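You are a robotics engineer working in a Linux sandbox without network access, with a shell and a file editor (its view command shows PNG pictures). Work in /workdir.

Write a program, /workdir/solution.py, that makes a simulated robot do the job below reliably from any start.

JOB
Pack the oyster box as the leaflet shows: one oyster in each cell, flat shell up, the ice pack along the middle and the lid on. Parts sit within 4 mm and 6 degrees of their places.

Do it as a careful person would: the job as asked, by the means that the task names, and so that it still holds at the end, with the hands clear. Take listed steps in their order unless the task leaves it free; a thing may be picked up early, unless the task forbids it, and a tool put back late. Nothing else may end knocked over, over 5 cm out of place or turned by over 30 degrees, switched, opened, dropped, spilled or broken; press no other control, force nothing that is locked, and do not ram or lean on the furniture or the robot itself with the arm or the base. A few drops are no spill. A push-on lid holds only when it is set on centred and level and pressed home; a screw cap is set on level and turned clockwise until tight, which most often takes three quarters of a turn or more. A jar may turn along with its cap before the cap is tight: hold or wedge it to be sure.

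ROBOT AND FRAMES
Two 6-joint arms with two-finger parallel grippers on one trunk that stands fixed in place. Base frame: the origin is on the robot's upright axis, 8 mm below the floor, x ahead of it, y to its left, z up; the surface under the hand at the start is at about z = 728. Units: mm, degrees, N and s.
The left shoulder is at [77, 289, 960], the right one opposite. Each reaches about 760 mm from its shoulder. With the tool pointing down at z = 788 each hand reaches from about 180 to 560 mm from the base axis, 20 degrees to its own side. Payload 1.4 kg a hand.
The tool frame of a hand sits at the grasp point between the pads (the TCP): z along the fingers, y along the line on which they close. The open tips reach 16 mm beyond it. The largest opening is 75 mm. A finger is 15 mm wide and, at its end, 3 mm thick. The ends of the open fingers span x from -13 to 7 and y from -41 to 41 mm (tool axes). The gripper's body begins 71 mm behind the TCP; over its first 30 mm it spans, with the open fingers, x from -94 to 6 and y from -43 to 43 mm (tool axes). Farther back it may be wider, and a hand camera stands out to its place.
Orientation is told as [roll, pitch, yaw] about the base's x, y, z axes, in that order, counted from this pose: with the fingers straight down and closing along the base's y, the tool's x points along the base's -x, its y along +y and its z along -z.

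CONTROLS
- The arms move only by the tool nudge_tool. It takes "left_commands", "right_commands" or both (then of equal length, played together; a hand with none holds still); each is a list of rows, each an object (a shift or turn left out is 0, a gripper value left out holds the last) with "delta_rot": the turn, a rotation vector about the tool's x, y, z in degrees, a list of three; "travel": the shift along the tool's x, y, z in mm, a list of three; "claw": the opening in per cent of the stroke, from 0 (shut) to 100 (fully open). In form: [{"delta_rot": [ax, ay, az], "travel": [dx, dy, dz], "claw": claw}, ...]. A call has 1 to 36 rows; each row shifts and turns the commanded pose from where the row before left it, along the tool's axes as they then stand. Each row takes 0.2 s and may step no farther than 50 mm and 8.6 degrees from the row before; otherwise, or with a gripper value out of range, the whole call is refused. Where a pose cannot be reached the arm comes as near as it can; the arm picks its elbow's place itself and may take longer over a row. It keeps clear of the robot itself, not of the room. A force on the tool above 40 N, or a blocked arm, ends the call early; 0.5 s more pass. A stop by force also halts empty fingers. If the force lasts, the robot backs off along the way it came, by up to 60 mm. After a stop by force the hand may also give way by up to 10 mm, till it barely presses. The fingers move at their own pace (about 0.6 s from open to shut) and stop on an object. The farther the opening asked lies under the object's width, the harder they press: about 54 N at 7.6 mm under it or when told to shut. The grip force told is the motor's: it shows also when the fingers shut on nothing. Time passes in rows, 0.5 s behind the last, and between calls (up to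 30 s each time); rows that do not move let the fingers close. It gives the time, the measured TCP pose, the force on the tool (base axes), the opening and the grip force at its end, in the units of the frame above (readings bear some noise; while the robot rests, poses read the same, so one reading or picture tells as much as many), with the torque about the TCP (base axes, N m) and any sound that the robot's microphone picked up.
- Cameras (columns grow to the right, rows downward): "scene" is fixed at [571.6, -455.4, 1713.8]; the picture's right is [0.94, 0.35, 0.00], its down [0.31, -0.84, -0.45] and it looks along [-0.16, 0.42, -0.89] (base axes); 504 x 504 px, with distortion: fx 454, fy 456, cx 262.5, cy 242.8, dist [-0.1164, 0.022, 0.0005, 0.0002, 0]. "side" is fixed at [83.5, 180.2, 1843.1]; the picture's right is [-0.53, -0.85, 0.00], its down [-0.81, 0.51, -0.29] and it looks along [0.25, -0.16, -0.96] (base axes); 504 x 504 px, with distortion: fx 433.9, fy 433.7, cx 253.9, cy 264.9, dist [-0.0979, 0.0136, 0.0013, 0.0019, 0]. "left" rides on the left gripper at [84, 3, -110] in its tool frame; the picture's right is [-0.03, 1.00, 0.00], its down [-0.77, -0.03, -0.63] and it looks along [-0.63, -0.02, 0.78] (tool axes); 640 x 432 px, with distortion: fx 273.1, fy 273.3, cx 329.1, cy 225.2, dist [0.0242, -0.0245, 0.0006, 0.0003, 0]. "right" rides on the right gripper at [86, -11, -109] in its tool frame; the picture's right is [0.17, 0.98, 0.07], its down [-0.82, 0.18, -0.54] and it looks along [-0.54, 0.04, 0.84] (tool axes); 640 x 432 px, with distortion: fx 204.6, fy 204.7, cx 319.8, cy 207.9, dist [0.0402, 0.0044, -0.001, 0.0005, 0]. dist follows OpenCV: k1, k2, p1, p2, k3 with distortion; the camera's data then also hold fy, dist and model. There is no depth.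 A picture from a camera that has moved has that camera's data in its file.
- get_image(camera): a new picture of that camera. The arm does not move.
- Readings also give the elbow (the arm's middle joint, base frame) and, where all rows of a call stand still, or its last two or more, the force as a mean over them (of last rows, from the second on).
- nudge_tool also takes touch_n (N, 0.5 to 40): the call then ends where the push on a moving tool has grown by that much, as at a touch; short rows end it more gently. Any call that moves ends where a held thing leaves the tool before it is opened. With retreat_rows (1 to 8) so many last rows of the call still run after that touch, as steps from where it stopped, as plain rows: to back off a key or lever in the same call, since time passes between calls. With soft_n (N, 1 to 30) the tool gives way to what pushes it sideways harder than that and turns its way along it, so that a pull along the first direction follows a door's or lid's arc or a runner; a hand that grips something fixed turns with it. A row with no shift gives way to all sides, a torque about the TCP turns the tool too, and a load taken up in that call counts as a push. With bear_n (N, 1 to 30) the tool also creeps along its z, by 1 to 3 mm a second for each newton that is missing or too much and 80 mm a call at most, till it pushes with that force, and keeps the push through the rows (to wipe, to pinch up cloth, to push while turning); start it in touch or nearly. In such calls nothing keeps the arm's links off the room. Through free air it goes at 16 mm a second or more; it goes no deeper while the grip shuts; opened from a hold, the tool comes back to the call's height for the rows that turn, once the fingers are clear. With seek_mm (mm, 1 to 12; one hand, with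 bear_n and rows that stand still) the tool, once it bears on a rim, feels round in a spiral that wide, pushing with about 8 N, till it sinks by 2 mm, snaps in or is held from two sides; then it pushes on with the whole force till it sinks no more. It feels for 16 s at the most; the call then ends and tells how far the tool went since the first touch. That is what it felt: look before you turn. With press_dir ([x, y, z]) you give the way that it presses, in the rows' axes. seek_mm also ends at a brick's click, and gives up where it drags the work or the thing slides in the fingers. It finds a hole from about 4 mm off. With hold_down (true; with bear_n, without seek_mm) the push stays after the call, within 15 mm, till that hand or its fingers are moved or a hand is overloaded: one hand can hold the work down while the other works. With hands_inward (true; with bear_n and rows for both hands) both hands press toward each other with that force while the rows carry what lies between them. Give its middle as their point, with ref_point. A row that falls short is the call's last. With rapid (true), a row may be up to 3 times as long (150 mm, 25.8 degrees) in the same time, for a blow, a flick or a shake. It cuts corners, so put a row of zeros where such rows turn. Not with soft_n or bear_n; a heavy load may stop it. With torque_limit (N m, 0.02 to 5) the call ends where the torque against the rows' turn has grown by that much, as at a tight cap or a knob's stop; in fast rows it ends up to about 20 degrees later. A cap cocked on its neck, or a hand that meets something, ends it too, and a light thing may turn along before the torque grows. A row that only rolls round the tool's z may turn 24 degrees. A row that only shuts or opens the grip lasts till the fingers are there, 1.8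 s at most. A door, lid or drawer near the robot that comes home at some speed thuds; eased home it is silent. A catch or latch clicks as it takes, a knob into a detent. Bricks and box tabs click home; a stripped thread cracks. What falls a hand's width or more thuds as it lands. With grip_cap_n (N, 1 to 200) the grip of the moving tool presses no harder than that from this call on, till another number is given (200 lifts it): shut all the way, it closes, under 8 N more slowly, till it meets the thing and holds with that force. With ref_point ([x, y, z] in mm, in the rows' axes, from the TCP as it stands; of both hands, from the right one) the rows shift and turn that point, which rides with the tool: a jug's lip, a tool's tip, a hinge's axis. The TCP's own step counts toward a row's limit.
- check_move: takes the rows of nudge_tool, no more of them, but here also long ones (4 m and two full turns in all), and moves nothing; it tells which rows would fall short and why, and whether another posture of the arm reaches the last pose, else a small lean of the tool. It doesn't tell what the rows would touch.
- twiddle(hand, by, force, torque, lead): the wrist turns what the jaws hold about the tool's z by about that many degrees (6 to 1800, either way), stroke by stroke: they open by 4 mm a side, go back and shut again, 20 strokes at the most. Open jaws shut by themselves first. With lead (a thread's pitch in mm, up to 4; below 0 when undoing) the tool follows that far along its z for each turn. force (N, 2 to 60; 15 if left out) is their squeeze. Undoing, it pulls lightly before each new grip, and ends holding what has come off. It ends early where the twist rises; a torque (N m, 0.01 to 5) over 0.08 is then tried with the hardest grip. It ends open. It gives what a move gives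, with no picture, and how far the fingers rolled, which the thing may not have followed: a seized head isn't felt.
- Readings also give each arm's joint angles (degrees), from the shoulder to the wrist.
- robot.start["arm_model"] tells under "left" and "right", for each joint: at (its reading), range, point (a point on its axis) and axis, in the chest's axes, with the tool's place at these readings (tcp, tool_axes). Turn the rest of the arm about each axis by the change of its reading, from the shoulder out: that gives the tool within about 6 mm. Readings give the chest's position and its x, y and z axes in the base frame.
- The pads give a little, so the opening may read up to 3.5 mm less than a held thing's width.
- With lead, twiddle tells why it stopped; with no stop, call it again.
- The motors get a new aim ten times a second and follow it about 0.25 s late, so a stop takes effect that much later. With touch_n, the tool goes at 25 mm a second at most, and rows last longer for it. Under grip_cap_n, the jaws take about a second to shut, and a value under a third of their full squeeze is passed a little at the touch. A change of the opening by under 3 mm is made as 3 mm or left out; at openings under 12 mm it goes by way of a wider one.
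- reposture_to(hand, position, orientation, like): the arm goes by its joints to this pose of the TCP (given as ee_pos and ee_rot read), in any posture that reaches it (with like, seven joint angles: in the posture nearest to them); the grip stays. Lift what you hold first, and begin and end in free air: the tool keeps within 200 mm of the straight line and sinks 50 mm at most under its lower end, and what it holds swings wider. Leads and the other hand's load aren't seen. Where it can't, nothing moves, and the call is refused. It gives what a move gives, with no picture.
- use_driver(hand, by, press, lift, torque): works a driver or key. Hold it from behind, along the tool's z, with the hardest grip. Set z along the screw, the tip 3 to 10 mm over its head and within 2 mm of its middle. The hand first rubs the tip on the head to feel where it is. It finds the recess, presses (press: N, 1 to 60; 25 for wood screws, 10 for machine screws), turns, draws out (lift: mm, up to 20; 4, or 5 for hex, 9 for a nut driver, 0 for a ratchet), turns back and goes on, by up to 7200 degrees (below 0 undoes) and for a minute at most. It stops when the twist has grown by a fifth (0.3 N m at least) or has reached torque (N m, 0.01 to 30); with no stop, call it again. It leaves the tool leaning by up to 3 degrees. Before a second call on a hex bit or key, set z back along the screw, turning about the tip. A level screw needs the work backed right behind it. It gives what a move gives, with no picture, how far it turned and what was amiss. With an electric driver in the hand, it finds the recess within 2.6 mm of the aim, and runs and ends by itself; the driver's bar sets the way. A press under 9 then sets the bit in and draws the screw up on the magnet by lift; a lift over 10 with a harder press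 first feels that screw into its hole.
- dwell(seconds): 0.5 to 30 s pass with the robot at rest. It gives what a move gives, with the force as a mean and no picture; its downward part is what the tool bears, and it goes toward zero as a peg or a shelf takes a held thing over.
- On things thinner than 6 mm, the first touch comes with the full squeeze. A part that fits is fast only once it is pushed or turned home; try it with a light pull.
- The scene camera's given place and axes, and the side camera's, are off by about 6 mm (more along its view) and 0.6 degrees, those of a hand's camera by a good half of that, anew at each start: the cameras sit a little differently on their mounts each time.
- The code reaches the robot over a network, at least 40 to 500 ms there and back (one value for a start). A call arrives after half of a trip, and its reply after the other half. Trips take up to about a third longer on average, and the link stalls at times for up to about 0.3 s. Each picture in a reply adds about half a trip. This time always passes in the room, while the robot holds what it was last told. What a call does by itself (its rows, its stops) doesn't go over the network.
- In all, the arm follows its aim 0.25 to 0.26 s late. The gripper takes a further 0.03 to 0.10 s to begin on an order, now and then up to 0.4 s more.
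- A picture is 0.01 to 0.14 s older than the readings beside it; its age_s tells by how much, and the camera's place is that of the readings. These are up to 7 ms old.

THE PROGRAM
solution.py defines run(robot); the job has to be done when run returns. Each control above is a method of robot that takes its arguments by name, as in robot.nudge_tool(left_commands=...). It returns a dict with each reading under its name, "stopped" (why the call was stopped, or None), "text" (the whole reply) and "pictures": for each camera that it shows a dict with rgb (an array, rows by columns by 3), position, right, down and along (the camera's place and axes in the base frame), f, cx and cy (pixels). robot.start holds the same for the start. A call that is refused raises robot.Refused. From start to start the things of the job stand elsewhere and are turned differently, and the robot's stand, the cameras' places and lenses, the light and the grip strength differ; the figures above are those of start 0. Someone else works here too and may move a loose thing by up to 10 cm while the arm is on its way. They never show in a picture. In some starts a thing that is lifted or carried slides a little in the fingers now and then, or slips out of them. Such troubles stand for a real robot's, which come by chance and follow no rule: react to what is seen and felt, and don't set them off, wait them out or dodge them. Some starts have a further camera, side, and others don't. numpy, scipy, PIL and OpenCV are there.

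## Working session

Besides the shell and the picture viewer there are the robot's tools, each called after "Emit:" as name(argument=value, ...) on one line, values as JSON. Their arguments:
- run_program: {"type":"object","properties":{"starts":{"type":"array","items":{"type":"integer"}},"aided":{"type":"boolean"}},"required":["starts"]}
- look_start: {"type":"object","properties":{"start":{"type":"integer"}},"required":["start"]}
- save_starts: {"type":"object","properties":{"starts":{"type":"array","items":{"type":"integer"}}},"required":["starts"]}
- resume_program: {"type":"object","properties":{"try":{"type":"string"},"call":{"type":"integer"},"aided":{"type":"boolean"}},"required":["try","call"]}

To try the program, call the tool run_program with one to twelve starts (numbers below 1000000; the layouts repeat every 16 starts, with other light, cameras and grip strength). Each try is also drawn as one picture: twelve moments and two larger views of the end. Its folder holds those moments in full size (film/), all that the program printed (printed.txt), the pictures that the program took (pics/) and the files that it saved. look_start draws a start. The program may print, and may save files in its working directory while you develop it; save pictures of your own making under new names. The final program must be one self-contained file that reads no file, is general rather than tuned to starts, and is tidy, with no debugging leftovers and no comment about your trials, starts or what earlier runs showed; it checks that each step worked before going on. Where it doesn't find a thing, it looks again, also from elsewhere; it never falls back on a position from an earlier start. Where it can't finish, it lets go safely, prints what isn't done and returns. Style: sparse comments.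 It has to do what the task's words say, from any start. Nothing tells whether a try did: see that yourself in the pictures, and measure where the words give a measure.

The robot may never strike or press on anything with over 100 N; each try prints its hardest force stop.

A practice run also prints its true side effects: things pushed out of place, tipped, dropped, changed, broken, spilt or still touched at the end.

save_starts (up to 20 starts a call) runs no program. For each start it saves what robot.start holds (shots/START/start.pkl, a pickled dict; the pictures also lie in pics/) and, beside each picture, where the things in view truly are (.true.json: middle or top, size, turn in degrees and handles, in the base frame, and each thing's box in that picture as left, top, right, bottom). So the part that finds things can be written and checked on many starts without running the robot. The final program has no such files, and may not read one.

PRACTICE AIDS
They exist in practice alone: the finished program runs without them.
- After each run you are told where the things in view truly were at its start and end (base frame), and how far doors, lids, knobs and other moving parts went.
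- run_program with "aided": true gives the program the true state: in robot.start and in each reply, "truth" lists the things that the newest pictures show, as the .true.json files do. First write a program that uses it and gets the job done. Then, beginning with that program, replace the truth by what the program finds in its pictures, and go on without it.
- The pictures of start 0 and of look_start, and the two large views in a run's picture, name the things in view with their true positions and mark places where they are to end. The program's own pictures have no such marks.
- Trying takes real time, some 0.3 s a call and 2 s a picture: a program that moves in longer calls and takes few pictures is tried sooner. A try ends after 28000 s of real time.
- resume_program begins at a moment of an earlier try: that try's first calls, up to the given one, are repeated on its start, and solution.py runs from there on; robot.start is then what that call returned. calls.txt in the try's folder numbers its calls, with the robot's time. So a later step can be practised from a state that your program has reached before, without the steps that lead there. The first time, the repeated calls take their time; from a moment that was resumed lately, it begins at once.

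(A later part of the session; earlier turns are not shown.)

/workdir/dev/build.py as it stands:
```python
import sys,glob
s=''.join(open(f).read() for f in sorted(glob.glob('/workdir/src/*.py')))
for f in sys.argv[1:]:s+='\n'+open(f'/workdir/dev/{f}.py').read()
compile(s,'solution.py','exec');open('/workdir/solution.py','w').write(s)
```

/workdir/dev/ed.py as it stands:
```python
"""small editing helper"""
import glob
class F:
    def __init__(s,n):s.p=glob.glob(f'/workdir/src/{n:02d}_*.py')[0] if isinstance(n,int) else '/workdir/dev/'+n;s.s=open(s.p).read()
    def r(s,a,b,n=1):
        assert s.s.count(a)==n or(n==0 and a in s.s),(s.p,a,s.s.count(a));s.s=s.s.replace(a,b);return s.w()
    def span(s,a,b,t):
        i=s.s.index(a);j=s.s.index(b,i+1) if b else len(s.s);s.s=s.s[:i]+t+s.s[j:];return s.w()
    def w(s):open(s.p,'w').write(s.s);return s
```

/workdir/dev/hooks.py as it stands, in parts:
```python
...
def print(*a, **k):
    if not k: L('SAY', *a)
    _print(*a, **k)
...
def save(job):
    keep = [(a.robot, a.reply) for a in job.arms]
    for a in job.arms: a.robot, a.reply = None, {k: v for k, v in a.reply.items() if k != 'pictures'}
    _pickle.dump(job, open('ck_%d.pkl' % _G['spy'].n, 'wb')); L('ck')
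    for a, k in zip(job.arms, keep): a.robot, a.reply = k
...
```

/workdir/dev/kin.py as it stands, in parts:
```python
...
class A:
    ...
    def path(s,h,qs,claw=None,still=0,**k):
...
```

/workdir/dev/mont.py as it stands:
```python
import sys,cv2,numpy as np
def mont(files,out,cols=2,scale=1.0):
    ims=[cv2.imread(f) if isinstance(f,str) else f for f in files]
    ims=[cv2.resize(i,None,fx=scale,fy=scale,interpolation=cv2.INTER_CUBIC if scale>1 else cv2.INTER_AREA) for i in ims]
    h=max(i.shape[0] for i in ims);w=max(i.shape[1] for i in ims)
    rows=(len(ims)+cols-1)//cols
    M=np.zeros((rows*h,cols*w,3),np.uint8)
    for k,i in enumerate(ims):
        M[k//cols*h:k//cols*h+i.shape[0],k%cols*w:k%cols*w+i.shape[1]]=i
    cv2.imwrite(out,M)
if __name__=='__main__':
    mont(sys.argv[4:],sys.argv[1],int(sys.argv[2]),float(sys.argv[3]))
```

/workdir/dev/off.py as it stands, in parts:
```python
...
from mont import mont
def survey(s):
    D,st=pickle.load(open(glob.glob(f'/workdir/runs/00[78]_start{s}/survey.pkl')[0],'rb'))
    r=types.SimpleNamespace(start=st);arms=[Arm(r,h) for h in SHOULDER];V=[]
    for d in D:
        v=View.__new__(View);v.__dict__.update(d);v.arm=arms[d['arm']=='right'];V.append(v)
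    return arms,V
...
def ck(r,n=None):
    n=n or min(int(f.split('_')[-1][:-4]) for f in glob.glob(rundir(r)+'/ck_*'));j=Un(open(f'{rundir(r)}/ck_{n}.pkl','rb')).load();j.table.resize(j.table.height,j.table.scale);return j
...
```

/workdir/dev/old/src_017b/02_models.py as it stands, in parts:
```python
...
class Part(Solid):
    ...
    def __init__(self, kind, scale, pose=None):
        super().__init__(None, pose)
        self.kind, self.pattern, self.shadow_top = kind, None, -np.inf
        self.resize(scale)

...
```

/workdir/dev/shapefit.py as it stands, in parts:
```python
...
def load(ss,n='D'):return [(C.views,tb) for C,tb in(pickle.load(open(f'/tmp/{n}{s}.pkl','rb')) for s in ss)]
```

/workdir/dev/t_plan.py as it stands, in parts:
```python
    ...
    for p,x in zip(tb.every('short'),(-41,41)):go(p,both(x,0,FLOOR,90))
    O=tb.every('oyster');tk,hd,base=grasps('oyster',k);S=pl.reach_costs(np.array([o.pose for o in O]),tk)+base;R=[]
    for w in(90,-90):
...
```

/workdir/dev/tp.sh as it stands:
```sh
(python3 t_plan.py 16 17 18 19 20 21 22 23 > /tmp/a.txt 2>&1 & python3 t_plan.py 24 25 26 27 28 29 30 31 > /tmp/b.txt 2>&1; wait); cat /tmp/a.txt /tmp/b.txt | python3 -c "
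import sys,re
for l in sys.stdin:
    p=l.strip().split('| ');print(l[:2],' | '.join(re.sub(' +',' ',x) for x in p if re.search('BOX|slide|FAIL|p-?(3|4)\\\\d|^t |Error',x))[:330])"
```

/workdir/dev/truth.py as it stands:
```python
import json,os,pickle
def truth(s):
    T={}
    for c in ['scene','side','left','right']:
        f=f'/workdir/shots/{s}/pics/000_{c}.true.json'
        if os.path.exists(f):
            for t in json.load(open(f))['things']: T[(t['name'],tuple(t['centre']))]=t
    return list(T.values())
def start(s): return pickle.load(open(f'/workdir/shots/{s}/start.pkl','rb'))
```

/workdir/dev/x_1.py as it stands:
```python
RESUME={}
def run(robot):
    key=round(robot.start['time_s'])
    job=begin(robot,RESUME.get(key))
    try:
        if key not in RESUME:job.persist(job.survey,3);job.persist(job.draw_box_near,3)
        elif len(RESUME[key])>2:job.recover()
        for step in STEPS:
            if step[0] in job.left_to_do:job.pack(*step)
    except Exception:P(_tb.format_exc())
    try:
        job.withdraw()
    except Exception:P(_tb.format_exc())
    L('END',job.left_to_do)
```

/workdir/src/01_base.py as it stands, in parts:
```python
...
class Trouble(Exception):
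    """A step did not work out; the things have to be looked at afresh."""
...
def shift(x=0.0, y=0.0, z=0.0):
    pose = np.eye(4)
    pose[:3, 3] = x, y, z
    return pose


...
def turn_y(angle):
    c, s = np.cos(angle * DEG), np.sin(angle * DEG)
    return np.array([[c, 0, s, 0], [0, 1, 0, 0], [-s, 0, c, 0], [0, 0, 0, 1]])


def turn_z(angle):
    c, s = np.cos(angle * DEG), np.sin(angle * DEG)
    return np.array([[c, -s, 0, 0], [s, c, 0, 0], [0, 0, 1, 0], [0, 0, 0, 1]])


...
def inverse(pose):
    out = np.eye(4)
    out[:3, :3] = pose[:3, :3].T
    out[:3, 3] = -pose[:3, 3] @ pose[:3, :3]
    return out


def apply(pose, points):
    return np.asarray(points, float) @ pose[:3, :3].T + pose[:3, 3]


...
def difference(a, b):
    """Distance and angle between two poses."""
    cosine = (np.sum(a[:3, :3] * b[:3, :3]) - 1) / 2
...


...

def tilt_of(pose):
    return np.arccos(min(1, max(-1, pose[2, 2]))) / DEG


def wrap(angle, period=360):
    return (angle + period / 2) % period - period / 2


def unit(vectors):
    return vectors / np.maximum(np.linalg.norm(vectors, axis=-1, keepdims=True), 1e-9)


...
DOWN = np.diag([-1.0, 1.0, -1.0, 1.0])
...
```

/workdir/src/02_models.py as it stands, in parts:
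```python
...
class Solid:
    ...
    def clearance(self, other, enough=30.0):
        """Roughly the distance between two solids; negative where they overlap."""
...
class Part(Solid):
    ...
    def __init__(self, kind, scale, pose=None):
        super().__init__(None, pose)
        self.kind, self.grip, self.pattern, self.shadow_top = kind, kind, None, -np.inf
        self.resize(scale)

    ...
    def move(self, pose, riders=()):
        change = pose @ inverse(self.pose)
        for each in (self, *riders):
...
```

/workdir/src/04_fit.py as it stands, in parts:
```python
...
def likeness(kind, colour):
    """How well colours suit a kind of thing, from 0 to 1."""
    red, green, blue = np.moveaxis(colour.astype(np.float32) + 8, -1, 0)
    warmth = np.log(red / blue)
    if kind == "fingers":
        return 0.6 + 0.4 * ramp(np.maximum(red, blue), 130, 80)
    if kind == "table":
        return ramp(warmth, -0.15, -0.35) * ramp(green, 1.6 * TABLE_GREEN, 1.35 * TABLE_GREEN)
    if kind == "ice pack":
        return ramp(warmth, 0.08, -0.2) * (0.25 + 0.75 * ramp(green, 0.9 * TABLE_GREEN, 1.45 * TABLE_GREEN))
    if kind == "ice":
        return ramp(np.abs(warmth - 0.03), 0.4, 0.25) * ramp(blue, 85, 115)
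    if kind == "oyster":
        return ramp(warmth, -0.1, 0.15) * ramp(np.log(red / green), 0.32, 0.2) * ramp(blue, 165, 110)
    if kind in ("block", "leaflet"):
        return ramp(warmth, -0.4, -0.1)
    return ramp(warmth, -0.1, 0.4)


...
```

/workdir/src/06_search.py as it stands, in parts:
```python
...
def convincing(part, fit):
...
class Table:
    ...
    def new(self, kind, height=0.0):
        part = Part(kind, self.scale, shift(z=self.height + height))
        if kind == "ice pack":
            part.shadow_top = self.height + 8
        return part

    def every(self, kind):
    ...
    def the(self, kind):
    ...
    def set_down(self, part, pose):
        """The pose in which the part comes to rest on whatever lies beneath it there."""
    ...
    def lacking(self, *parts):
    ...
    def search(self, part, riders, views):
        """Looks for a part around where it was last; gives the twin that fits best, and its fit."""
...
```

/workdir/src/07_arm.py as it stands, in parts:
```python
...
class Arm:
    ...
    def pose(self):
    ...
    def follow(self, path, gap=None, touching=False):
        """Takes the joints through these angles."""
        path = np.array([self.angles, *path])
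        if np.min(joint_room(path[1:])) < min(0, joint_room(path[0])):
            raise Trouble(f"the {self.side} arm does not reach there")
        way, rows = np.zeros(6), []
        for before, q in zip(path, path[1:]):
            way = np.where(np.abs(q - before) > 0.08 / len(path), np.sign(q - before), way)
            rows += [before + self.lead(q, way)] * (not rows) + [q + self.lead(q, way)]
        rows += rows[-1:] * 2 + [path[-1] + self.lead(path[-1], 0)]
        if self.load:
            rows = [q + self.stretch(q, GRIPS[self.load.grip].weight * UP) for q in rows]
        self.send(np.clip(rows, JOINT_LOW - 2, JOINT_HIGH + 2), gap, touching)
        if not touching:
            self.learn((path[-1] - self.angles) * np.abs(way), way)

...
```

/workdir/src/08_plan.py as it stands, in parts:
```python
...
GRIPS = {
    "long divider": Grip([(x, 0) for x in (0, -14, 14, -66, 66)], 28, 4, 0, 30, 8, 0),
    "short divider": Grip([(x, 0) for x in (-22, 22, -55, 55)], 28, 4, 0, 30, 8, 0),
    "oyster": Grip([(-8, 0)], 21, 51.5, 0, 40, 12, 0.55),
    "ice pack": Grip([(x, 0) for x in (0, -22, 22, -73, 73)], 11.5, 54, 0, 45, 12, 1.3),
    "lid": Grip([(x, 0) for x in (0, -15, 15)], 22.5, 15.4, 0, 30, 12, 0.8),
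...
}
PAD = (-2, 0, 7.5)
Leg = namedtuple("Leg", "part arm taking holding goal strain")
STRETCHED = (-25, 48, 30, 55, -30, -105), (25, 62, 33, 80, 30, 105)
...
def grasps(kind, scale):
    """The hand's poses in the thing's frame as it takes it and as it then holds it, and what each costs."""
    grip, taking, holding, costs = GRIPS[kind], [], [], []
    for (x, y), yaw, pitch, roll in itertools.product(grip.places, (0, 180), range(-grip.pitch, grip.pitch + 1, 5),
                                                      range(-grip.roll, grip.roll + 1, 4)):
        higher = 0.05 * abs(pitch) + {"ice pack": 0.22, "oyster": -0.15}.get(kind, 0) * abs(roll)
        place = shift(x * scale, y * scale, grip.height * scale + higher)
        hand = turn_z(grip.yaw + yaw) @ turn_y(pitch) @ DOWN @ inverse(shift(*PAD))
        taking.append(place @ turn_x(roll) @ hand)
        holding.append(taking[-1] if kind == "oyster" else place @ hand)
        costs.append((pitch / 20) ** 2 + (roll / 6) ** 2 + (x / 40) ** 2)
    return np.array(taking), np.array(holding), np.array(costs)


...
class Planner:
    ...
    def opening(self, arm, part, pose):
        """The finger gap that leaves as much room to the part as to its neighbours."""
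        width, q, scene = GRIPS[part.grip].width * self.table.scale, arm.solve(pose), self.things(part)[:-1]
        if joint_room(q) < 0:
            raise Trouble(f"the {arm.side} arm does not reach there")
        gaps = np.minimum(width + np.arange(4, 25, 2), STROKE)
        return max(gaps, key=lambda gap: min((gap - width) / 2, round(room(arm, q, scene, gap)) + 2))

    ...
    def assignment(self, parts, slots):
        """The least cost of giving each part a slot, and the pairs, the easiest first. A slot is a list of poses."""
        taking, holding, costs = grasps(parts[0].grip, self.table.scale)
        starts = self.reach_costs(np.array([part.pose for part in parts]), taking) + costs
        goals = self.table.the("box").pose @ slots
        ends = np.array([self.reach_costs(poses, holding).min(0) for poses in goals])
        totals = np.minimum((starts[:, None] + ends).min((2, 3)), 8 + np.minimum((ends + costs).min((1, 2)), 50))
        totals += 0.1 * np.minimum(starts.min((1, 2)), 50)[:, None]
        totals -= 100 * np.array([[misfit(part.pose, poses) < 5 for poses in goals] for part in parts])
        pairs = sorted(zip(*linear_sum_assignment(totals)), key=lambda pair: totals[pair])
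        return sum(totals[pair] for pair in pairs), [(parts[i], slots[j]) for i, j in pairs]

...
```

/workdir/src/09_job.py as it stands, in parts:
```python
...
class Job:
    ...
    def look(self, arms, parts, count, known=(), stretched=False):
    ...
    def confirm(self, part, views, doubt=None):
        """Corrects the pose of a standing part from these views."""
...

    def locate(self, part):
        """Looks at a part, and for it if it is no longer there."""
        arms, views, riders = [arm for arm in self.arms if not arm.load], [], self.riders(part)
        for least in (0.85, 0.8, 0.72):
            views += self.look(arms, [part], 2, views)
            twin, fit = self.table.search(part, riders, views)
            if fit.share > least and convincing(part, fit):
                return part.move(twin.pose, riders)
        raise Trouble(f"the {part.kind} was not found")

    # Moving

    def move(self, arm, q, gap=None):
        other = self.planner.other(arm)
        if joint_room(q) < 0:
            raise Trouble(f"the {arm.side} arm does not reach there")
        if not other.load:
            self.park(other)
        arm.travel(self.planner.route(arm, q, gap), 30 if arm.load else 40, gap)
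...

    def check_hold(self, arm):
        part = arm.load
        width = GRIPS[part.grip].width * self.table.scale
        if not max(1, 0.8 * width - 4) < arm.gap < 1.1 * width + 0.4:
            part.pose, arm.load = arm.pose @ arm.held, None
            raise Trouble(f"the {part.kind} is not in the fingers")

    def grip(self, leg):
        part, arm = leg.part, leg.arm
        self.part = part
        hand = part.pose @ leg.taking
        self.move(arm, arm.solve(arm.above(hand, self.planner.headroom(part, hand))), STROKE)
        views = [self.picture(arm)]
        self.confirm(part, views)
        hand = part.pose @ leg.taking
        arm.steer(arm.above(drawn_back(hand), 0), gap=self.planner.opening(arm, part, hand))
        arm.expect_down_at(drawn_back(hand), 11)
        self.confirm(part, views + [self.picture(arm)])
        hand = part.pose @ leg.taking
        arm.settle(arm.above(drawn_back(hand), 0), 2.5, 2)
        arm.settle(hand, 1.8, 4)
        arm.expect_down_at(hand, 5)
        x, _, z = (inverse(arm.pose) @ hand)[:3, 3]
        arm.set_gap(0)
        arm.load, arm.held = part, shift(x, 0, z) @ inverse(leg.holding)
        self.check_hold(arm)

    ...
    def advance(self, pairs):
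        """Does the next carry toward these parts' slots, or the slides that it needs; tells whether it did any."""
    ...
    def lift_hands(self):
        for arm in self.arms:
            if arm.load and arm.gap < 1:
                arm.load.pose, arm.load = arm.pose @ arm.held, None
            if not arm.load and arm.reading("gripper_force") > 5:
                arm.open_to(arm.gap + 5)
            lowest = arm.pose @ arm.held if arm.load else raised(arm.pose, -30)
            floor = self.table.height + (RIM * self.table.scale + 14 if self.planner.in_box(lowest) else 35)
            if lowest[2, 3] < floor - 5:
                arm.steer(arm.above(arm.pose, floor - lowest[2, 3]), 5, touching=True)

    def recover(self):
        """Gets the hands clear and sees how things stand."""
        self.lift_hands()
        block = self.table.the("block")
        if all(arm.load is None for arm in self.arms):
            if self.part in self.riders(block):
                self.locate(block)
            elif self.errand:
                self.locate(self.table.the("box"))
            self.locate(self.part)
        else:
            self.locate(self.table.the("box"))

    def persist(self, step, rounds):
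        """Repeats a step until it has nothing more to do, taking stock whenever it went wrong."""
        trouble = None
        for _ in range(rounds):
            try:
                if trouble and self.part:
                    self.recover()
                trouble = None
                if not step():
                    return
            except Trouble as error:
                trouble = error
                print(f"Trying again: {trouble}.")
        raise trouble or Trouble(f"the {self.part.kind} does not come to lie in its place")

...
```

```bash
cd /workdir/dev && export OMP_NUM_THREADS=1 OPENBLAS_NUM_THREADS=1 && cat > e3.py <<'EOF'
from ed import F
F(8).span("        higher = 0.05 * abs(pitch)","        taking.append","""        hand = turn_z(grip.yaw + yaw) @ turn_y(pitch) @ DOWN @ inverse(shift(*PAD))
        higher = {"ice pack": 0.22, "oyster": -0.15}.get(kind, 0) * abs(roll) - apply(hand, TIP)[:, 2].min() - 7.3
        place = shift(x * scale, y * scale, grip.height * scale + higher)
""")
F(8).r("PAD = (-2, 0, 7.5)\n","PAD, TIP = (-2, 0, 7.5), [(5, 0, 14.8), (-6.7, 0, 13.4)]\n")
for n in (7,8,9):
    f=F(n)
    for a in ("part.grip","load.grip","parts[0].grip"):
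        if a in f.s:f.r(a,a[:-4]+"kind",0)
F(2).r("self.kind, self.grip, self.pattern, self.shadow_top = kind, kind, None, -np.inf","self.kind, self.pattern, self.shadow_top = kind, None, -np.inf")
F(1).span("def tilt_of","def wrap","")
F(4).span('    if kind == "table":','    if kind == "ice pack":',"")
F(9).span("    def locate(self, part):","    # Moving",'''    def locate(self, part):
        """Looks at a part, and for it if it is no longer there; tells whether it was found."""
        arms, views, riders = [arm for arm in self.arms if not arm.load], [], self.riders(part)
        for least in (0.85, 0.8, 0.72):
            views += self.look(arms, [part], 2, views)
            twin, fit = self.table.search(part, riders, views)
            if fit.share > least and convincing(part, fit):
                part.move(twin.pose, riders)
                return True
        return False

''')
F(9).span("    def check_hold(self, arm):","    def grip(self, leg):",'''    def lose(self, arm):
        """Takes it that what the hand held lies beneath it now."""
        part, arm.load = arm.load, None
        part.pose = self.table.lacking(part, *self.riders(part)).set_down(part, arm.pose @ arm.held)

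    def check_hold(self, arm):
        kind = arm.load.kind
        width = GRIPS[kind].width * self.table.scale
        if not max(1, 0.8 * width - 4) < arm.gap < 1.1 * width + 0.4:
            self.lose(arm)
            raise Trouble(f"the {kind} is not in the fingers")

''')
F(9).r("                arm.load.pose, arm.load = arm.pose @ arm.held, None\n","                self.lose(arm)\n")
F(9).span('        block = self.table.the("block")\n        if all(arm.load','    def persist','''        block, box = self.table.the("block"), self.table.the("box")
        parts = [block] if self.part in self.riders(block) else [box] if self.errand else []
        if not any(arm.load for arm in self.arms):
            parts.append(self.part)
        for part in [part for part in parts if not self.locate(part)]:
            if not self.locate(part):
                raise Trouble(f"the {part.kind} was not found")

''')
EOF
python3 e3.py; grep -n "wrap(\|\.grip\b" ../src/*.py; grep -h "held thing left" ../runs/02*/texts.txt | sed -E 's/.*(stopped in row [0-9]+ .[a-z]+).*/\1/' | wc -l;  grep -h -A1 "held thing left" ../runs/0[12]*/texts.txt | grep -o "^[0-9]* [a-z_]*\|(left hand)\|(right hand)\|finger_gap: [0-9.]*" | paste -sd' ' | sed 's/[0-9]* nudge_tool/\n&/g; s/finger_gap: //g'
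```

```text
../src/01_base.py:96:def wrap(angle, period=360):
../src/09_job.py:254:        self.grip(leg)
../src/09_job.py:264:        self.grip(leg)
6

300 nudge_tool 0.0 74.8 (left hand) 301 reposture_to 0.0 74.8 
215 nudge_tool 0.0 74.9 (left hand) 216 reposture_to 0.0 74.9 
487 nudge_tool 0.0 75.0 (left hand) 488 reposture_to 0.0 75.0 
374 nudge_tool 74.9 0.0 (right hand) 375 reposture_to 74.9 0.0 
207 nudge_tool 74.5 0.0 (right hand) 208 reposture_to 74.5 0.0 
233 nudge_tool 74.5 0.0 (right hand) 234 reposture_to 74.5 0.0 
257 nudge_tool 74.5 0.0 (right hand) 258 reposture_to 74.5 0.0 
401 nudge_tool 0.0 74.5 (left hand) 402 reposture_to 0.0 74.5 
447 nudge_tool 0.0 74.5 (left hand) 448 reposture_to 0.0 74.5 
469 nudge_tool 0.0 74.5 (left hand) 470 reposture_to 0.0 74.5 
495 nudge_tool 0.0 74.5 (left hand) 496 reposture_to 0.0 74.5 
673 nudge_tool 0.0 74.5 (left hand) 674 reposture_to 0.0 74.5 
696 nudge_tool 0.0 74.5 (left hand) 697 reposture_to 0.0 74.5 
305 nudge_tool 74.9 0.0 (right hand) 306 reposture_to 74.9 0.0 
279 nudge_tool 75.0 0.0 (right hand) 280 reposture_to 75.0 0.0 
310 nudge_tool 74.8 0.0 (right hand) 311 reposture_to 74.8 0.0 
277 nudge_tool 75.0 0.0 (right hand) 278 reposture_to 75.0 0.0 
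427 nudge_tool 0.0 75.0 (left hand) 428 reposture_to 0.0 75.0 
317 nudge_tool 74.9 0.0 (right hand) 318 reposture_to 74.9 0.0
```

```bash
cd /workdir/dev && export OMP_NUM_THREADS=1 OPENBLAS_NUM_THREADS=1 && python3 - <<'EOF'
from ed import F
F(1).span("def wrap(","def unit(","")
F('off.py').r("def survey(s):","def wrap(a,p=360):return (a+p/2)%p-p/2\ndef survey(s):")
EOF
cat > dr.py <<'EOF'
from off import *
import re
for r in sorted(glob.glob('/workdir/runs/'+sys.argv[1]+'*')):
    if '019_start38' in r or not os.path.exists(r+'/texts.txt'):continue
    for l in open(r+'/texts.txt'):
        if 'held thing left' in l:
            n=int(l.split()[0]);rows=re.search(r"commands': (\d+)",l)[1];row=re.search(r'in row (\d+)',l)[1]
            try:j=ck(os.path.basename(r),n+1)
            except Exception as e:print(r,n,e);continue
            e=j.errand;a=e.arm;p=a.pose@a.held;b=j.table.the('box')
            print(r[-11:],n,e.part.kind,'row',row,'/',rows,'in box frame',apply(inverse(b.pose),p[:3,3]).round(),'from origin',(p-e.origin)[:3,3].round(),'to goal %.0f'%np.linalg.norm((p-e.goal)[:2,3]),e.to_box)
EOF
python3 dr.py "0[12][0-9]"
```

```text
/workdir/runs/016_start32 300 [Errno 2] No such file or directory: '/workdir/runs/016_start32/ck_301.pkl'Traceback (most recent call last):
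  File "/workdir/dev/dr.py", line 11, in <module>
    print(r[-11:],n,e.part.kind,'row',row,'/',rows,'in box frame',apply(inverse(b.pose),p[:3,3]).round(),'from origin',(p-e.origin)[:3,3].round(),'to goal %.0f'%np.linalg.norm((p-e.goal)[:2,3]),e.to_box)
                                                                                                                                                                                                  ^^^^^^^^
AttributeError: 'Errand' object has no attribute 'to_box'
```

```bash
cd /workdir/dev && export OMP_NUM_THREADS=1 OPENBLAS_NUM_THREADS=1 && sed -i 's/,e.to_box)/)/' dr.py && python3 dr.py "0[12][0-9]"
```

```text
/workdir/runs/016_start32 300 [Errno 2] No such file or directory: '/workdir/runs/016_start32/ck_301.pkl'
017_start37 215 oyster row 8 / 8 in box frame [-294.   25.   43.] from origin [ 3. -2. 33.] to goal 303
017_start45 487 lid row 12 / 36 in box frame [ -5. 299. 150.] from origin [ 98. -23. 149.] to goal 300
018_start38 374 oyster row 17 / 36 in box frame [-174. -313.   42.] from origin [-54.  26.  32.] to goal 62
020_start38 305 oyster row 8 / 8 in box frame [-184. -242.   40.] from origin [ 3. -1. 31.] to goal 14
020_start42 279 oyster row 10 / 14 in box frame [76. 45. 68.] from origin [-0.  0. 63.] to goal 4
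020_start44 310 oyster row 10 / 16 in box frame [-275.   31.   43.] from origin [-136.   81.   31.] to goal 25
021_start49 277 oyster row 8 / 8 in box frame [  29. -405.   44.] from origin [ 4.  1. 33.] to goal 351
021_start49 427 oyster row 8 / 8 in box frame [  32. -230.   48.] from origin [ 5. -5. 37.] to goal 287
021_start52 317 oyster row 8 / 8 in box frame [-74. 239.  44.] from origin [ 3.  0. 34.] to goal 201
```

```bash
cd /workdir/dev && export OMP_NUM_THREADS=1 OPENBLAS_NUM_THREADS=1 && cat > e4.py <<'EOF'
from ed import F
F(2).r("self.kind, self.pattern, self.shadow_top = kind, None, -np.inf","self.kind, self.pattern, self.shadow_top, self.failed_grasps = kind, None, -np.inf, ()")
f=F(8)
f.r('''def grasps(kind, scale):
''','''def all_grasps(kind, scale):
''')
f.r('''def room(arm, q, scene''','''def grasps(part):
    """Like all_grasps, but grasps like those that have just failed cost more."""
    taking, holding, costs = all_grasps(part.kind, part.scale)
    for failed in part.failed_grasps:
        costs = costs + [1.5 * (max(difference(pose, failed)) < 9) for pose in taking]
    return taking, holding, costs


def room(arm, q, scene''')
f.r("grasps(parts[0].kind, self.table.scale)","grasps(parts[0])").r("grasps(part.kind, self.table.scale)","grasps(part)",0)
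f=F(9)
f.r('''        self.confirm(part, views)
        hand = part.pose @ leg.taking
''','''        self.confirm(part, views)
        part.failed_grasps += (leg.taking,)
        hand = part.pose @ leg.taking
''')
f.r('''inverse(leg.holding)
        self.check_hold(arm)
''','''inverse(leg.holding)
        self.check_hold(arm)
        part.failed_grasps = ()
''')
f.r('''    def advance(self, pairs):
        """Does the next carry toward these parts' slots, or''','''    def advance(self, parts, slots):
        """Does the next carry toward these slots, or''')
f.r('''            pairs = [(part, slot) for part, slot in pairs if self.misfit''','''            pairs = [(part, slot) for part, slot in self.planner.assignment(parts, slots)[1] if self.misfit''')
f.r('''        pairs = min((self.planner.assignment(parts, slots) for slots in choices), key=lambda way: way[0])[1]
        self.persist(lambda: self.advance(pairs), 7 + 3 * len(pairs))
''','''        slots = min(choices, key=lambda slots: self.planner.assignment(parts, slots)[0])
        self.persist(lambda: self.advance(parts, slots), 7 + 3 * len(parts))
''')
f.r('''            self.persist(self.tidy_up, 6)
''','''            self.attempt(self.tidy_up, 6)
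''')
f.r('''    def pack(self, kind''','''    def attempt(self, step, rounds):
        """Like persist, for a step without which the packing can go on."""
        try:
            self.persist(step, rounds)
        except Trouble as trouble:
            print(f"Going on, though {trouble}.")
            self.lift_hands()

    def pack(self, kind''')
f.r("job.persist(job.draw_box_near, 3)","job.attempt(job.draw_box_near, 3)")
f.r('''                raise Trouble(f"the {part.kind} was not found")

''','''                raise Trouble(f"the {part.kind} was not found")
        for other in self.table.every("oyster"):
            if other is not self.part and other.clearance(self.part) < 3:
                self.locate(other)

''')
F('x_1.py').r("job.persist(job.draw_box_near,3)","job.attempt(job.draw_box_near,3)")
F('off.py').r("s.__dict__.setdefault('grip',s.kind)","s.__dict__.setdefault('failed_grasps',())")
F('hooks.py').r("def save(job):","Part.failed_grasps = ()\ndef save(job):")
EOF
python3 e4.py && cd .. && python3 dev/build.py hooks x_1 && ls /tmp/G16.pkl && cd dev && time bash tp.sh
```

```text
/tmp/G16.pkl
16 
   
   
   
Ty TypeError: grasps() takes 1 positional argument but 2 were given
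24 
   
   
   
Ty TypeError: grasps() takes 1 positional argument but 2 were given
real	0m3.598s
user	0m5.254s
sys	0m0.348s
```

```bash
cd /workdir/dev && export OMP_NUM_THREADS=1 OPENBLAS_NUM_THREADS=1 && sed -i "s/=grasps('oyster',k)/=all_grasps('oyster',k)/" t_plan.py && time bash tp.sh
```

```text
16 t 12
17 17 BOX left x0 p-5 r0 [-24. 24.] -16  | sh:slide lid x0 p0 r0 [-60. 12.] 0,slide block x79 p-15 r0 [-96. -24.] 0,L x-23 p-5 r0, | ic:R x23 p-30 r0, | t 25
18 sh:slide lid x0 p0 r0 [-72. 0.] -8,slide block x74 p-20 r0 [-108. -36.] 0,L x22 p0 r0, | ic:slide ice pack x-72 p-45 r-4 [-144. -60.] 8,R x-22 p-20 r0, | t 63
19 ic:slide ice pack x22 p-35 r0 [-60. -48.] 0,L x-22 p-35 r0, | t 61
20 sh:slide lid x0 p0 r0 [-36. 0.] 0,slide block x75 p-10 r0 [-48. -12.] 0,L x22 p5 r4, | oy:R x-8 p-30 r0, | ic:slide ice pack x73 p-40 r8 [-72. -96.] 8,R x22 p-45 r0, | t 41
21 ic:slide ice pack x-21 p-45 r0 [-144. 96.] 8,L x0 p5 r0, | t 90
22 oy:L x-7 p-30 r4, | oy:R x-7 p-30 r4, | ic:R x-20 p-30 r-4, | t 16
23 sh:slide block x79 p-15 r0 [-48. -48.] -8,L x23 p0 r0, | oy:R x-8 p-30 r0, | oy:L x-8 p-30 r-8, | ic:slide ice pack x-77 p-45 r0 [-60. -72.] -16,R x-23 p-35 r0,L x0 p-10 r0, | t 47
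24 t 12
25 t 34
26 26 BOX left x0 p-10 r0 [-36. -12.] 0  | lo:slide block x70 p-25 r0 [-84. -48.] -16,L x0 p-10 r0, | oy:L x-7 p-30 r4, | t 39
27 27 BOX left x0 p-5 r0 [-36. -12.] -16  | lo:slide lid x0 p-5 r0 [-72. 108.] -24,slide block x76 p-40 r0 [-180. -48.] -24,L x0 p-5 r0, | oy:R x-8 p-30 r0, | ic:slide ice pack x-22 p15 r8 [ -60. -108.] 0,R x-22 p-15 r-4, | t 36
28 ic:R x0 p-40 r-4, | t 34
29 t 43
30 sh:slide lid x0 p-5 r0 [-12. 12.] -8,slide block x77 p-10 r0 [-36. -24.] -8,L x23 p-25 r-4, | t 26
31 t 81
real	5m56.884s
user	10m15.807s
sys	0m22.663s
```

Emit:
run_program(starts=[44,42,53,54,55,56,57,58], aided=true)

```text
start 44: the program ran to its end; ended at 1917 s after 766 calls; force stops 0; side effects: none; picture: runs/022_start44/film.png
truly, at the start (base frame, mm): oyster box middle [350.0, 246.0, 762.0], turned -88.0 degrees; long divider middle [460.0, 588.0, 756.0], turned -107.0 degrees; short divider middle [501.0, 582.0, 756.0], turned 67.0 degrees; short divider middle [533.0, 569.0, 756.0], turned 67.0 degrees; cupped oyster middle [432.0, -9.0, 752.0], turned 88.0 degrees; cupped oyster middle [470.0, -76.0, 752.0], turned 141.0 degrees; cupped oyster middle [471.0, -174.0, 752.0], turned -100.0 degrees; cupped oyster middle [341.0, -42.0, 752.0], turned -119.0 degrees; cupped oyster middle [348.0, -135.0, 752.0], turned 66.0 degrees; cupped oyster middle [356.0, -211.0, 752.0], turned -156.0 degrees; ice pack middle [621.0, -183.0, 738.0], turned 88.0 degrees; box lid middle [235.0, 552.0, 743.0], turned -87.0 degrees; divider block middle [501.0, 582.0, 739.0], turned -113.0 degrees; ice pan middle [402.0, -105.0, 738.0], turned -83.0 degrees; yellow gift tin middle [491.0, -710.0, 740.0], turned 67.0 degrees
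truly, at the end (base frame, mm): oyster box middle [339.0, 255.0, 762.0], turned -87.0 degrees; long divider middle [339.0, 255.0, 753.0], turned 93.0 degrees; short divider middle [337.0, 294.0, 753.0], turned 3.0 degrees; short divider middle [341.0, 216.0, 753.0], turned 3.0 degrees; cupped oyster middle [383.0, 337.0, 746.0], turned 93.0 degrees; cupped oyster middle [390.0, 178.0, 746.0], turned 92.0 degrees; cupped oyster middle [294.0, 175.0, 746.0], turned 94.0 degrees; cupped oyster middle [291.0, 253.0, 746.0], turned 93.0 degrees; cupped oyster middle [387.0, 258.0, 746.0], turned 93.0 degrees; cupped oyster middle [283.0, 332.0, 746.0], turned 94.0 degrees; ice pack middle [338.0, 255.0, 780.0], turned 93.0 degrees; box lid middle [339.0, 256.0, 801.0], turned 93.0 degrees; divider block middle [500.0, 580.0, 739.0], turned -113.0 degrees; yellow gift tin middle [491.0, -710.0, 740.0], turned 67.0 degrees; ice pan middle [402.0, -105.0, 738.0], turned -83.0 degrees
Trying again: one end of the short divider caught on something.
Trying again: the ice pack is not in the fingers as it was.

start 42: the program ran to its end; ended at 519 s after 173 calls; force stops 0; side effects: none; picture: runs/022_start42/film.png
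truly, at the start (base frame, mm): oyster box middle [491.0, 54.0, 754.0], turned -15.0 degrees; long divider middle [625.0, 291.0, 748.0], turned -102.0 degrees; short divider middle [658.0, 284.0, 748.0], turned 78.0 degrees; short divider middle [691.0, 277.0, 748.0], turned 78.0 degrees; cupped oyster middle [416.0, -187.0, 744.0], turned 61.0 degrees; cupped oyster middle [407.0, -262.0, 744.0], turned 115.0 degrees; cupped oyster middle [355.0, -337.0, 744.0], turned 20.0 degrees; cupped oyster middle [307.0, -143.0, 744.0], turned -141.0 degrees; cupped oyster middle [309.0, -219.0, 744.0], turned -132.0 degrees; cupped oyster middle [273.0, -315.0, 744.0], turned -88.0 degrees; ice pack middle [567.0, -232.0, 731.0], turned -120.0 degrees; box lid middle [476.0, 427.0, 736.0], turned -110.0 degrees; ice pan middle [348.0, -236.0, 731.0], turned -108.0 degrees
truly, at the end (base frame, mm): oyster box middle [453.0, 40.0, 754.0], turned -15.0 degrees; long divider middle [454.0, 40.0, 746.0], turned 165.0 degrees; short divider middle [574.0, 236.0, 748.0], turned 64.0 degrees; short divider middle [605.0, 223.0, 748.0], turned 64.0 degrees; cupped oyster middle [416.0, -187.0, 744.0], turned 61.0 degrees; cupped oyster middle [407.0, -262.0, 744.0], turned 115.0 degrees; cupped oyster middle [355.0, -337.0, 744.0], turned 20.0 degrees; cupped oyster middle [307.0, -143.0, 744.0], turned -141.0 degrees; cupped oyster middle [309.0, -219.0, 744.0], turned -132.0 degrees; cupped oyster middle [273.0, -315.0, 744.0], turned -88.0 degrees; ice pack middle [567.0, -232.0, 731.0], turned -120.0 degrees; box lid middle [476.0, 427.0, 736.0], turned -110.0 degrees; ice pan middle [348.0, -236.0, 731.0], turned -108.0 degrees; yellow gift tin middle [319.0, -815.0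, 749.0], turned -58.0 degrees; divider block middle [575.0, 238.0, 732.0], turned -116.0 degrees

start 53: the program ran to its end; ended at 1235 s after 528 calls; force stops 0; side effects: none; picture: runs/022_start53/film.png
truly, at the start (base frame, mm): oyster box middle [350.0, 322.0, 761.0], turned 99.0 degrees; long divider middle [341.0, 602.0, 755.0], turned -89.0 degrees; short divider middle [375.0, 603.0, 755.0], turned 91.0 degrees; short divider middle [409.0, 604.0, 755.0], turned 91.0 degrees; cupped oyster middle [366.0, 39.0, 750.0], turned -77.0 degrees; cupped oyster middle [397.0, -47.0, 750.0], turned 81.0 degrees; cupped oyster middle [430.0, -99.0, 750.0], turned -91.0 degrees; cupped oyster middle [277.0, 23.0, 750.0], turned -161.0 degrees; cupped oyster middle [290.0, -67.0, 750.0], turned -18.0 degrees; cupped oyster middle [327.0, -158.0, 750.0], turned -134.0 degrees; ice pack middle [663.0, -4.0, 737.0], turned -133.0 degrees; box lid middle [148.0, 596.0, 742.0], turned -71.0 degrees; ice pan middle [344.0, -51.0, 737.0], turned -74.0 degrees; divider block middle [375.0, 603.0, 738.0], turned -89.0 degrees; leaflet middle [623.0, 453.0, 853.0], turned -73.0 degrees
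truly, at the end (base frame, mm): oyster box middle [348.0, 324.0, 761.0], turned 98.0 degrees; long divider middle [348.0, 324.0, 752.0], turned 98.0 degrees; short divider middle [353.0, 286.0, 752.0], turned 8.0 degrees; short divider middle [342.0, 362.0, 752.0], turned 8.0 degrees; cupped oyster middle [396.0, 330.0, 745.0], turned -82.0 degrees; cupped oyster middle [290.0, 394.0, 745.0], turned -82.0 degrees; cupped oyster middle [385.0, 408.0, 745.0], turned -81.0 degrees; cupped oyster middle [302.0, 317.0, 745.0], turned -82.0 degrees; cupped oyster middle [311.0, 241.0, 745.0], turned -82.0 degrees; cupped oyster middle [408.0, 254.0, 745.0], turned -81.0 degrees; ice pack middle [347.0, 322.0, 779.0], turned -82.0 degrees; box lid middle [348.0, 325.0, 799.0], turned 98.0 degrees; divider block middle [376.0, 603.0, 738.0], turned -89.0 degrees; yellow gift tin middle [459.0, -599.0, 740.0], turned 8.0 degrees; leaflet middle [623.0, 453.0, 853.0], turned -73.0 degrees; blue gift box left inner wall middle [517.0, -756.0, 729.0], turned to 0.0 degrees (shut 90.0, open 0.0)
truly, parts that move: blue gift box left inner wall turns from 90 (shut) to 0 (open) degrees: 0 at the start, 0 to 0 on the way, 0 at the end

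start 54: the program ran to its end; ended at 2135 s after 736 calls; force stops 0; side effects: none; picture: runs/022_start54/film.png
truly, at the start (base frame, mm): oyster box middle [437.0, 142.0, 743.0], turned -173.0 degrees; long divider middle [542.0, 415.0, 737.0], turned -102.0 degrees; short divider middle [574.0, 408.0, 737.0], turned 78.0 degrees; short divider middle [607.0, 401.0, 737.0], turned 78.0 degrees; cupped oyster middle [367.0, -126.0, 734.0], turned -87.0 degrees; cupped oyster middle [367.0, -215.0, 734.0], turned -159.0 degrees; cupped oyster middle [343.0, -305.0, 734.0], turned 168.0 degrees; cupped oyster middle [270.0, -130.0, 734.0], turned -90.0 degrees; cupped oyster middle [251.0, -217.0, 734.0], turned -17.0 degrees; cupped oyster middle [228.0, -319.0, 734.0], turned -120.0 degrees; ice pack middle [598.0, -197.0, 720.0], turned 81.0 degrees; box lid middle [378.0, 481.0, 725.0], turned -102.0 degrees; ice pan middle [309.0, -222.0, 721.0], turned -97.0 degrees; divider block middle [574.0, 408.0, 721.0], turned -102.0 degrees; leaflet middle [739.0, 154.0, 836.0], turned -95.0 degrees
truly, at the end (base frame, mm): oyster box middle [432.0, 145.0, 743.0], turned -172.0 degrees; long divider middle [432.0, 146.0, 735.0], turned -172.0 degrees; short divider middle [470.0, 150.0, 735.0], turned -82.0 degrees; short divider middle [394.0, 141.0, 735.0], turned 98.0 degrees; cupped oyster middle [502.0, 204.0, 728.0], turned 8.0 degrees; cupped oyster middle [439.0, 95.0, 728.0], turned 7.0 degrees; cupped oyster middle [364.0, 86.0, 728.0], turned 8.0 degrees; cupped oyster middle [426.0, 195.0, 728.0], turned 8.0 degrees; cupped oyster middle [515.0, 111.0, 728.0], turned 8.0 degrees; cupped oyster middle [350.0, 185.0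, 728.0], turned 7.0 degrees; ice pack middle [432.0, 145.0, 761.0], turned 8.0 degrees; box lid middle [433.0, 145.0, 782.0], turned -172.0 degrees; divider block middle [576.0, 407.0, 721.0], turned -101.0 degrees; ice pan middle [310.0, -221.0, 721.0], turned -97.0 degrees; yellow gift tin middle [273.0, -812.0, 723.0], turned 43.0 degrees
Trying again: the left hand came down on something.
Trying again: the left arm was stopped: it fell short.
Trying again: the left arm was stopped: it fell short.
Trying again: the left arm was stopped: it fell short.
Trying again: the oyster is not where it was.
Trying again: the left arm was stopped: stopped in row 8 (left hand): the held thing left the tool; the commanded pose is now the measured one.
Trying again: the lid caught on something.

start 55: the program ran to its end; ended at 1264 s after 529 calls; force stops 0; side effects: none; picture: runs/022_start55/film.png
truly, at the start (base frame, mm): oyster box middle [395.0, 243.0, 755.0], turned 124.0 degrees; long divider middle [506.0, 578.0, 748.0], turned -66.0 degrees; short divider middle [541.0, 593.0, 748.0], turned 114.0 degrees; short divider middle [575.0, 609.0, 748.0], turned 114.0 degrees; cupped oyster middle [481.0, 4.0, 743.0], turned -83.0 degrees; cupped oyster middle [507.0, -85.0, 743.0], turned -65.0 degrees; cupped oyster middle [490.0, -170.0, 743.0], turned -127.0 degrees; cupped oyster middle [395.0, -9.0, 743.0], turned 151.0 degrees; cupped oyster middle [401.0, -91.0, 743.0], turned 115.0 degrees; cupped oyster middle [384.0, -181.0, 743.0], turned -85.0 degrees; ice pack middle [731.0, -45.0, 728.0], turned -148.0 degrees; box lid middle [308.0, 565.0, 735.0], turned 106.0 degrees; divider block middle [541.0, 593.0, 730.0], turned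 -66.0 degrees; ice pan middle [444.0, -95.0, 728.0], turned -81.0 degrees; yellow gift tin middle [574.0, -632.0, 730.0], turned -35.0 degrees
truly, at the end (base frame, mm): oyster box middle [396.0, 245.0, 755.0], turned 124.0 degrees; long divider middle [396.0, 246.0, 745.0], turned -56.0 degrees; short divider middle [373.0, 282.0, 745.0], turned -146.0 degrees; short divider middle [421.0, 210.0, 745.0], turned -146.0 degrees; cupped oyster middle [399.0, 142.0, 738.0], turned -55.0 degrees; cupped oyster middle [350.0, 215.0, 738.0], turned -55.0 degrees; cupped oyster middle [491.0, 204.0, 738.0], turned -56.0 degrees; ice pack middle [396.0, 247.0, 776.0], turned 124.0 degrees; box lid middle [396.0, 245.0, 799.0], turned -56.0 degrees; divider block middle [539.0, 590.0, 730.0], turned -66.0 degrees; yellow gift tin middle [574.0, -632.0, 730.0], turned -35.0 degrees

start 56: the program ran to its end; ended at 1165 s after 462 calls; force stops 0; side effects: none; picture: runs/022_start56/film.png
truly, at the start (base frame, mm): oyster box middle [367.0, 100.0, 744.0], turned 11.0 degrees; long divider middle [460.0, 364.0, 738.0], turned -83.0 degrees; short divider middle [492.0, 383.0, 738.0], turned 96.0 degrees; short divider middle [525.0, 387.0, 738.0], turned 96.0 degrees; cupped oyster middle [443.0, -87.0, 734.0], turned -125.0 degrees; cupped oyster middle [427.0, -189.0, 734.0], turned -68.0 degrees; cupped oyster middle [469.0, -256.0, 734.0], turned -50.0 degrees; cupped oyster middle [324.0, -105.0, 734.0], turned -51.0 degrees; cupped oyster middle [322.0, -185.0, 734.0], turned 103.0 degrees; cupped oyster middle [321.0, -298.0, 734.0], turned 84.0 degrees; ice pack middle [556.0, -108.0, 720.0], turned -78.0 degrees; box lid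 middle [286.0, 390.0, 725.0], turned -83.0 degrees; ice pan middle [387.0, -194.0, 721.0], turned -82.0 degrees; divider block middle [492.0, 383.0, 721.0], turned -84.0 degrees; leaflet middle [713.0, 129.0, 836.0], turned -90.0 degrees
truly, at the end (base frame, mm): oyster box middle [364.0, 106.0, 744.0], turned 12.0 degrees; long divider middle [364.0, 106.0, 735.0], turned -168.0 degrees; short divider middle [326.0, 98.0, 735.0], turned -78.0 degrees; short divider middle [402.0, 115.0, 735.0], turned -78.0 degrees; cupped oyster middle [374.0, 57.0, 728.0], turned 12.0 degrees; cupped oyster middle [299.0, 42.0, 728.0], turned 12.0 degrees; cupped oyster middle [279.0, 137.0, 728.0], turned 11.0 degrees; cupped oyster middle [449.0, 77.0, 728.0], turned 13.0 degrees; cupped oyster middle [431.0, 171.0, 728.0], turned 13.0 degrees; cupped oyster middle [352.0, 154.0, 728.0], turned 12.0 degrees; ice pack middle [362.0, 105.0, 762.0], turned -168.0 degrees; box lid middle [365.0, 107.0, 783.0], turned -168.0 degrees; divider block middle [493.0, 383.0, 721.0], turned -84.0 degrees; ice pan middle [387.0, -194.0, 721.0], turned -82.0 degrees

start 57: the program ran to its end; ended at 1171 s after 503 calls; force stops 0; side effects: none; picture: runs/022_start57/film.png
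truly, at the start (base frame, mm): oyster box middle [326.0, 128.0, 745.0], turned -178.0 degrees; long divider middle [408.0, 474.0, 739.0], turned -68.0 degrees; short divider middle [440.0, 487.0, 739.0], turned 112.0 degrees; short divider middle [472.0, 500.0, 739.0], turned 112.0 degrees; cupped oyster middle [358.0, -93.0, 734.0], turned 72.0 degrees; cupped oyster middle [355.0, -183.0, 734.0], turned 14.0 degrees; cupped oyster middle [361.0, -269.0, 734.0], turned -97.0 degrees; cupped oyster middle [218.0, -121.0, 734.0], turned -101.0 degrees; cupped oyster middle [197.0, -209.0, 734.0], turned 110.0 degrees; cupped oyster middle [210.0, -290.0, 734.0], turned 77.0 degrees; ice pack middle [470.0, -206.0, 721.0], turned -93.0 degrees; box lid middle [252.0, 387.0, 727.0], turned -84.0 degrees; ice pan middle [279.0, -191.0, 721.0], turned -90.0 degrees; leaflet middle [617.0, 122.0, 836.0], turned -89.0 degrees; divider block middle [440.0, 487.0, 722.0], turned -68.0 degrees
truly, at the end (base frame, mm): oyster box middle [324.0, 137.0, 745.0], turned -179.0 degrees; long divider middle [325.0, 138.0, 736.0], turned -180.0 degrees; short divider middle [364.0, 138.0, 736.0], turned -89.0 degrees; short divider middle [285.0, 137.0, 736.0], turned -89.0 degrees; cupped oyster middle [406.0, 88.0, 730.0], turned 1.0 degrees; cupped oyster middle [245.0, 88.0, 730.0], turned 1.0 degrees; cupped oyster middle [325.0, 89.0, 730.0], turned 0.0 degrees; cupped oyster middle [401.0, 188.0, 730.0], turned 2.0 degrees; cupped oyster middle [245.0, 186.0, 730.0], turned 1.0 degrees; cupped oyster middle [322.0, 187.0, 730.0], turned 1.0 degrees; ice pack middle [322.0, 136.0, 764.0], turned -179.0 degrees; box lid middle [325.0, 138.0, 785.0], turned -179.0 degrees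; divider block middle [439.0, 487.0, 722.0], turned -69.0 degrees; yellow gift tin middle [299.0, -729.0, 723.0], turned -56.0 degrees; ice pan middle [279.0, -191.0, 721.0], turned -90.0 degrees

start 58: the program ran to its end; ended at 1268 s after 530 calls; force stops 0; side effects: none; picture: runs/022_start58/film.png
truly, at the start (base frame, mm): oyster box middle [491.0, 54.0, 754.0], turned -15.0 degrees; long divider middle [625.0, 291.0, 748.0], turned -102.0 degrees; short divider middle [658.0, 284.0, 748.0], turned 78.0 degrees; short divider middle [691.0, 278.0, 748.0], turned 78.0 degrees; cupped oyster middle [416.0, -187.0, 744.0], turned 61.0 degrees; cupped oyster middle [407.0, -262.0, 744.0], turned 115.0 degrees; cupped oyster middle [355.0, -337.0, 744.0], turned 20.0 degrees; cupped oyster middle [307.0, -143.0, 744.0], turned -141.0 degrees; cupped oyster middle [309.0, -219.0, 744.0], turned -132.0 degrees; cupped oyster middle [273.0, -315.0, 744.0], turned -88.0 degrees; ice pack middle [567.0, -232.0, 731.0], turned -120.0 degrees; box lid middle [476.0, 427.0, 736.0], turned -110.0 degrees; ice pan middle [348.0, -236.0, 731.0], turned -108.0 degrees
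truly, at the end (base frame, mm): oyster box middle [458.0, 43.0, 754.0], turned -15.0 degrees; long divider middle [459.0, 43.0, 746.0], turned 165.0 degrees; short divider middle [422.0, 53.0, 746.0], turned 75.0 degrees; short divider middle [496.0, 33.0, 746.0], turned -105.0 degrees; cupped oyster middle [519.0, -26.0, 739.0], turned 167.0 degrees; cupped oyster middle [445.0, -6.0, 739.0], turned 165.0 degrees; cupped oyster middle [370.0, 16.0, 739.0], turned 165.0 degrees; cupped oyster middle [396.0, 110.0, 739.0], turned 166.0 degrees; cupped oyster middle [471.0, 91.0, 739.0], turned 165.0 degrees; cupped oyster middle [545.0, 71.0, 739.0], turned 165.0 degrees; ice pack middle [459.0, 43.0, 773.0], turned 165.0 degrees; box lid middle [458.0, 43.0, 793.0], turned 165.0 degrees; ice pan middle [348.0, -236.0, 731.0], turned -108.0 degrees; yellow gift tin middle [319.0, -815.0, 749.0], turned -58.0 degrees
```

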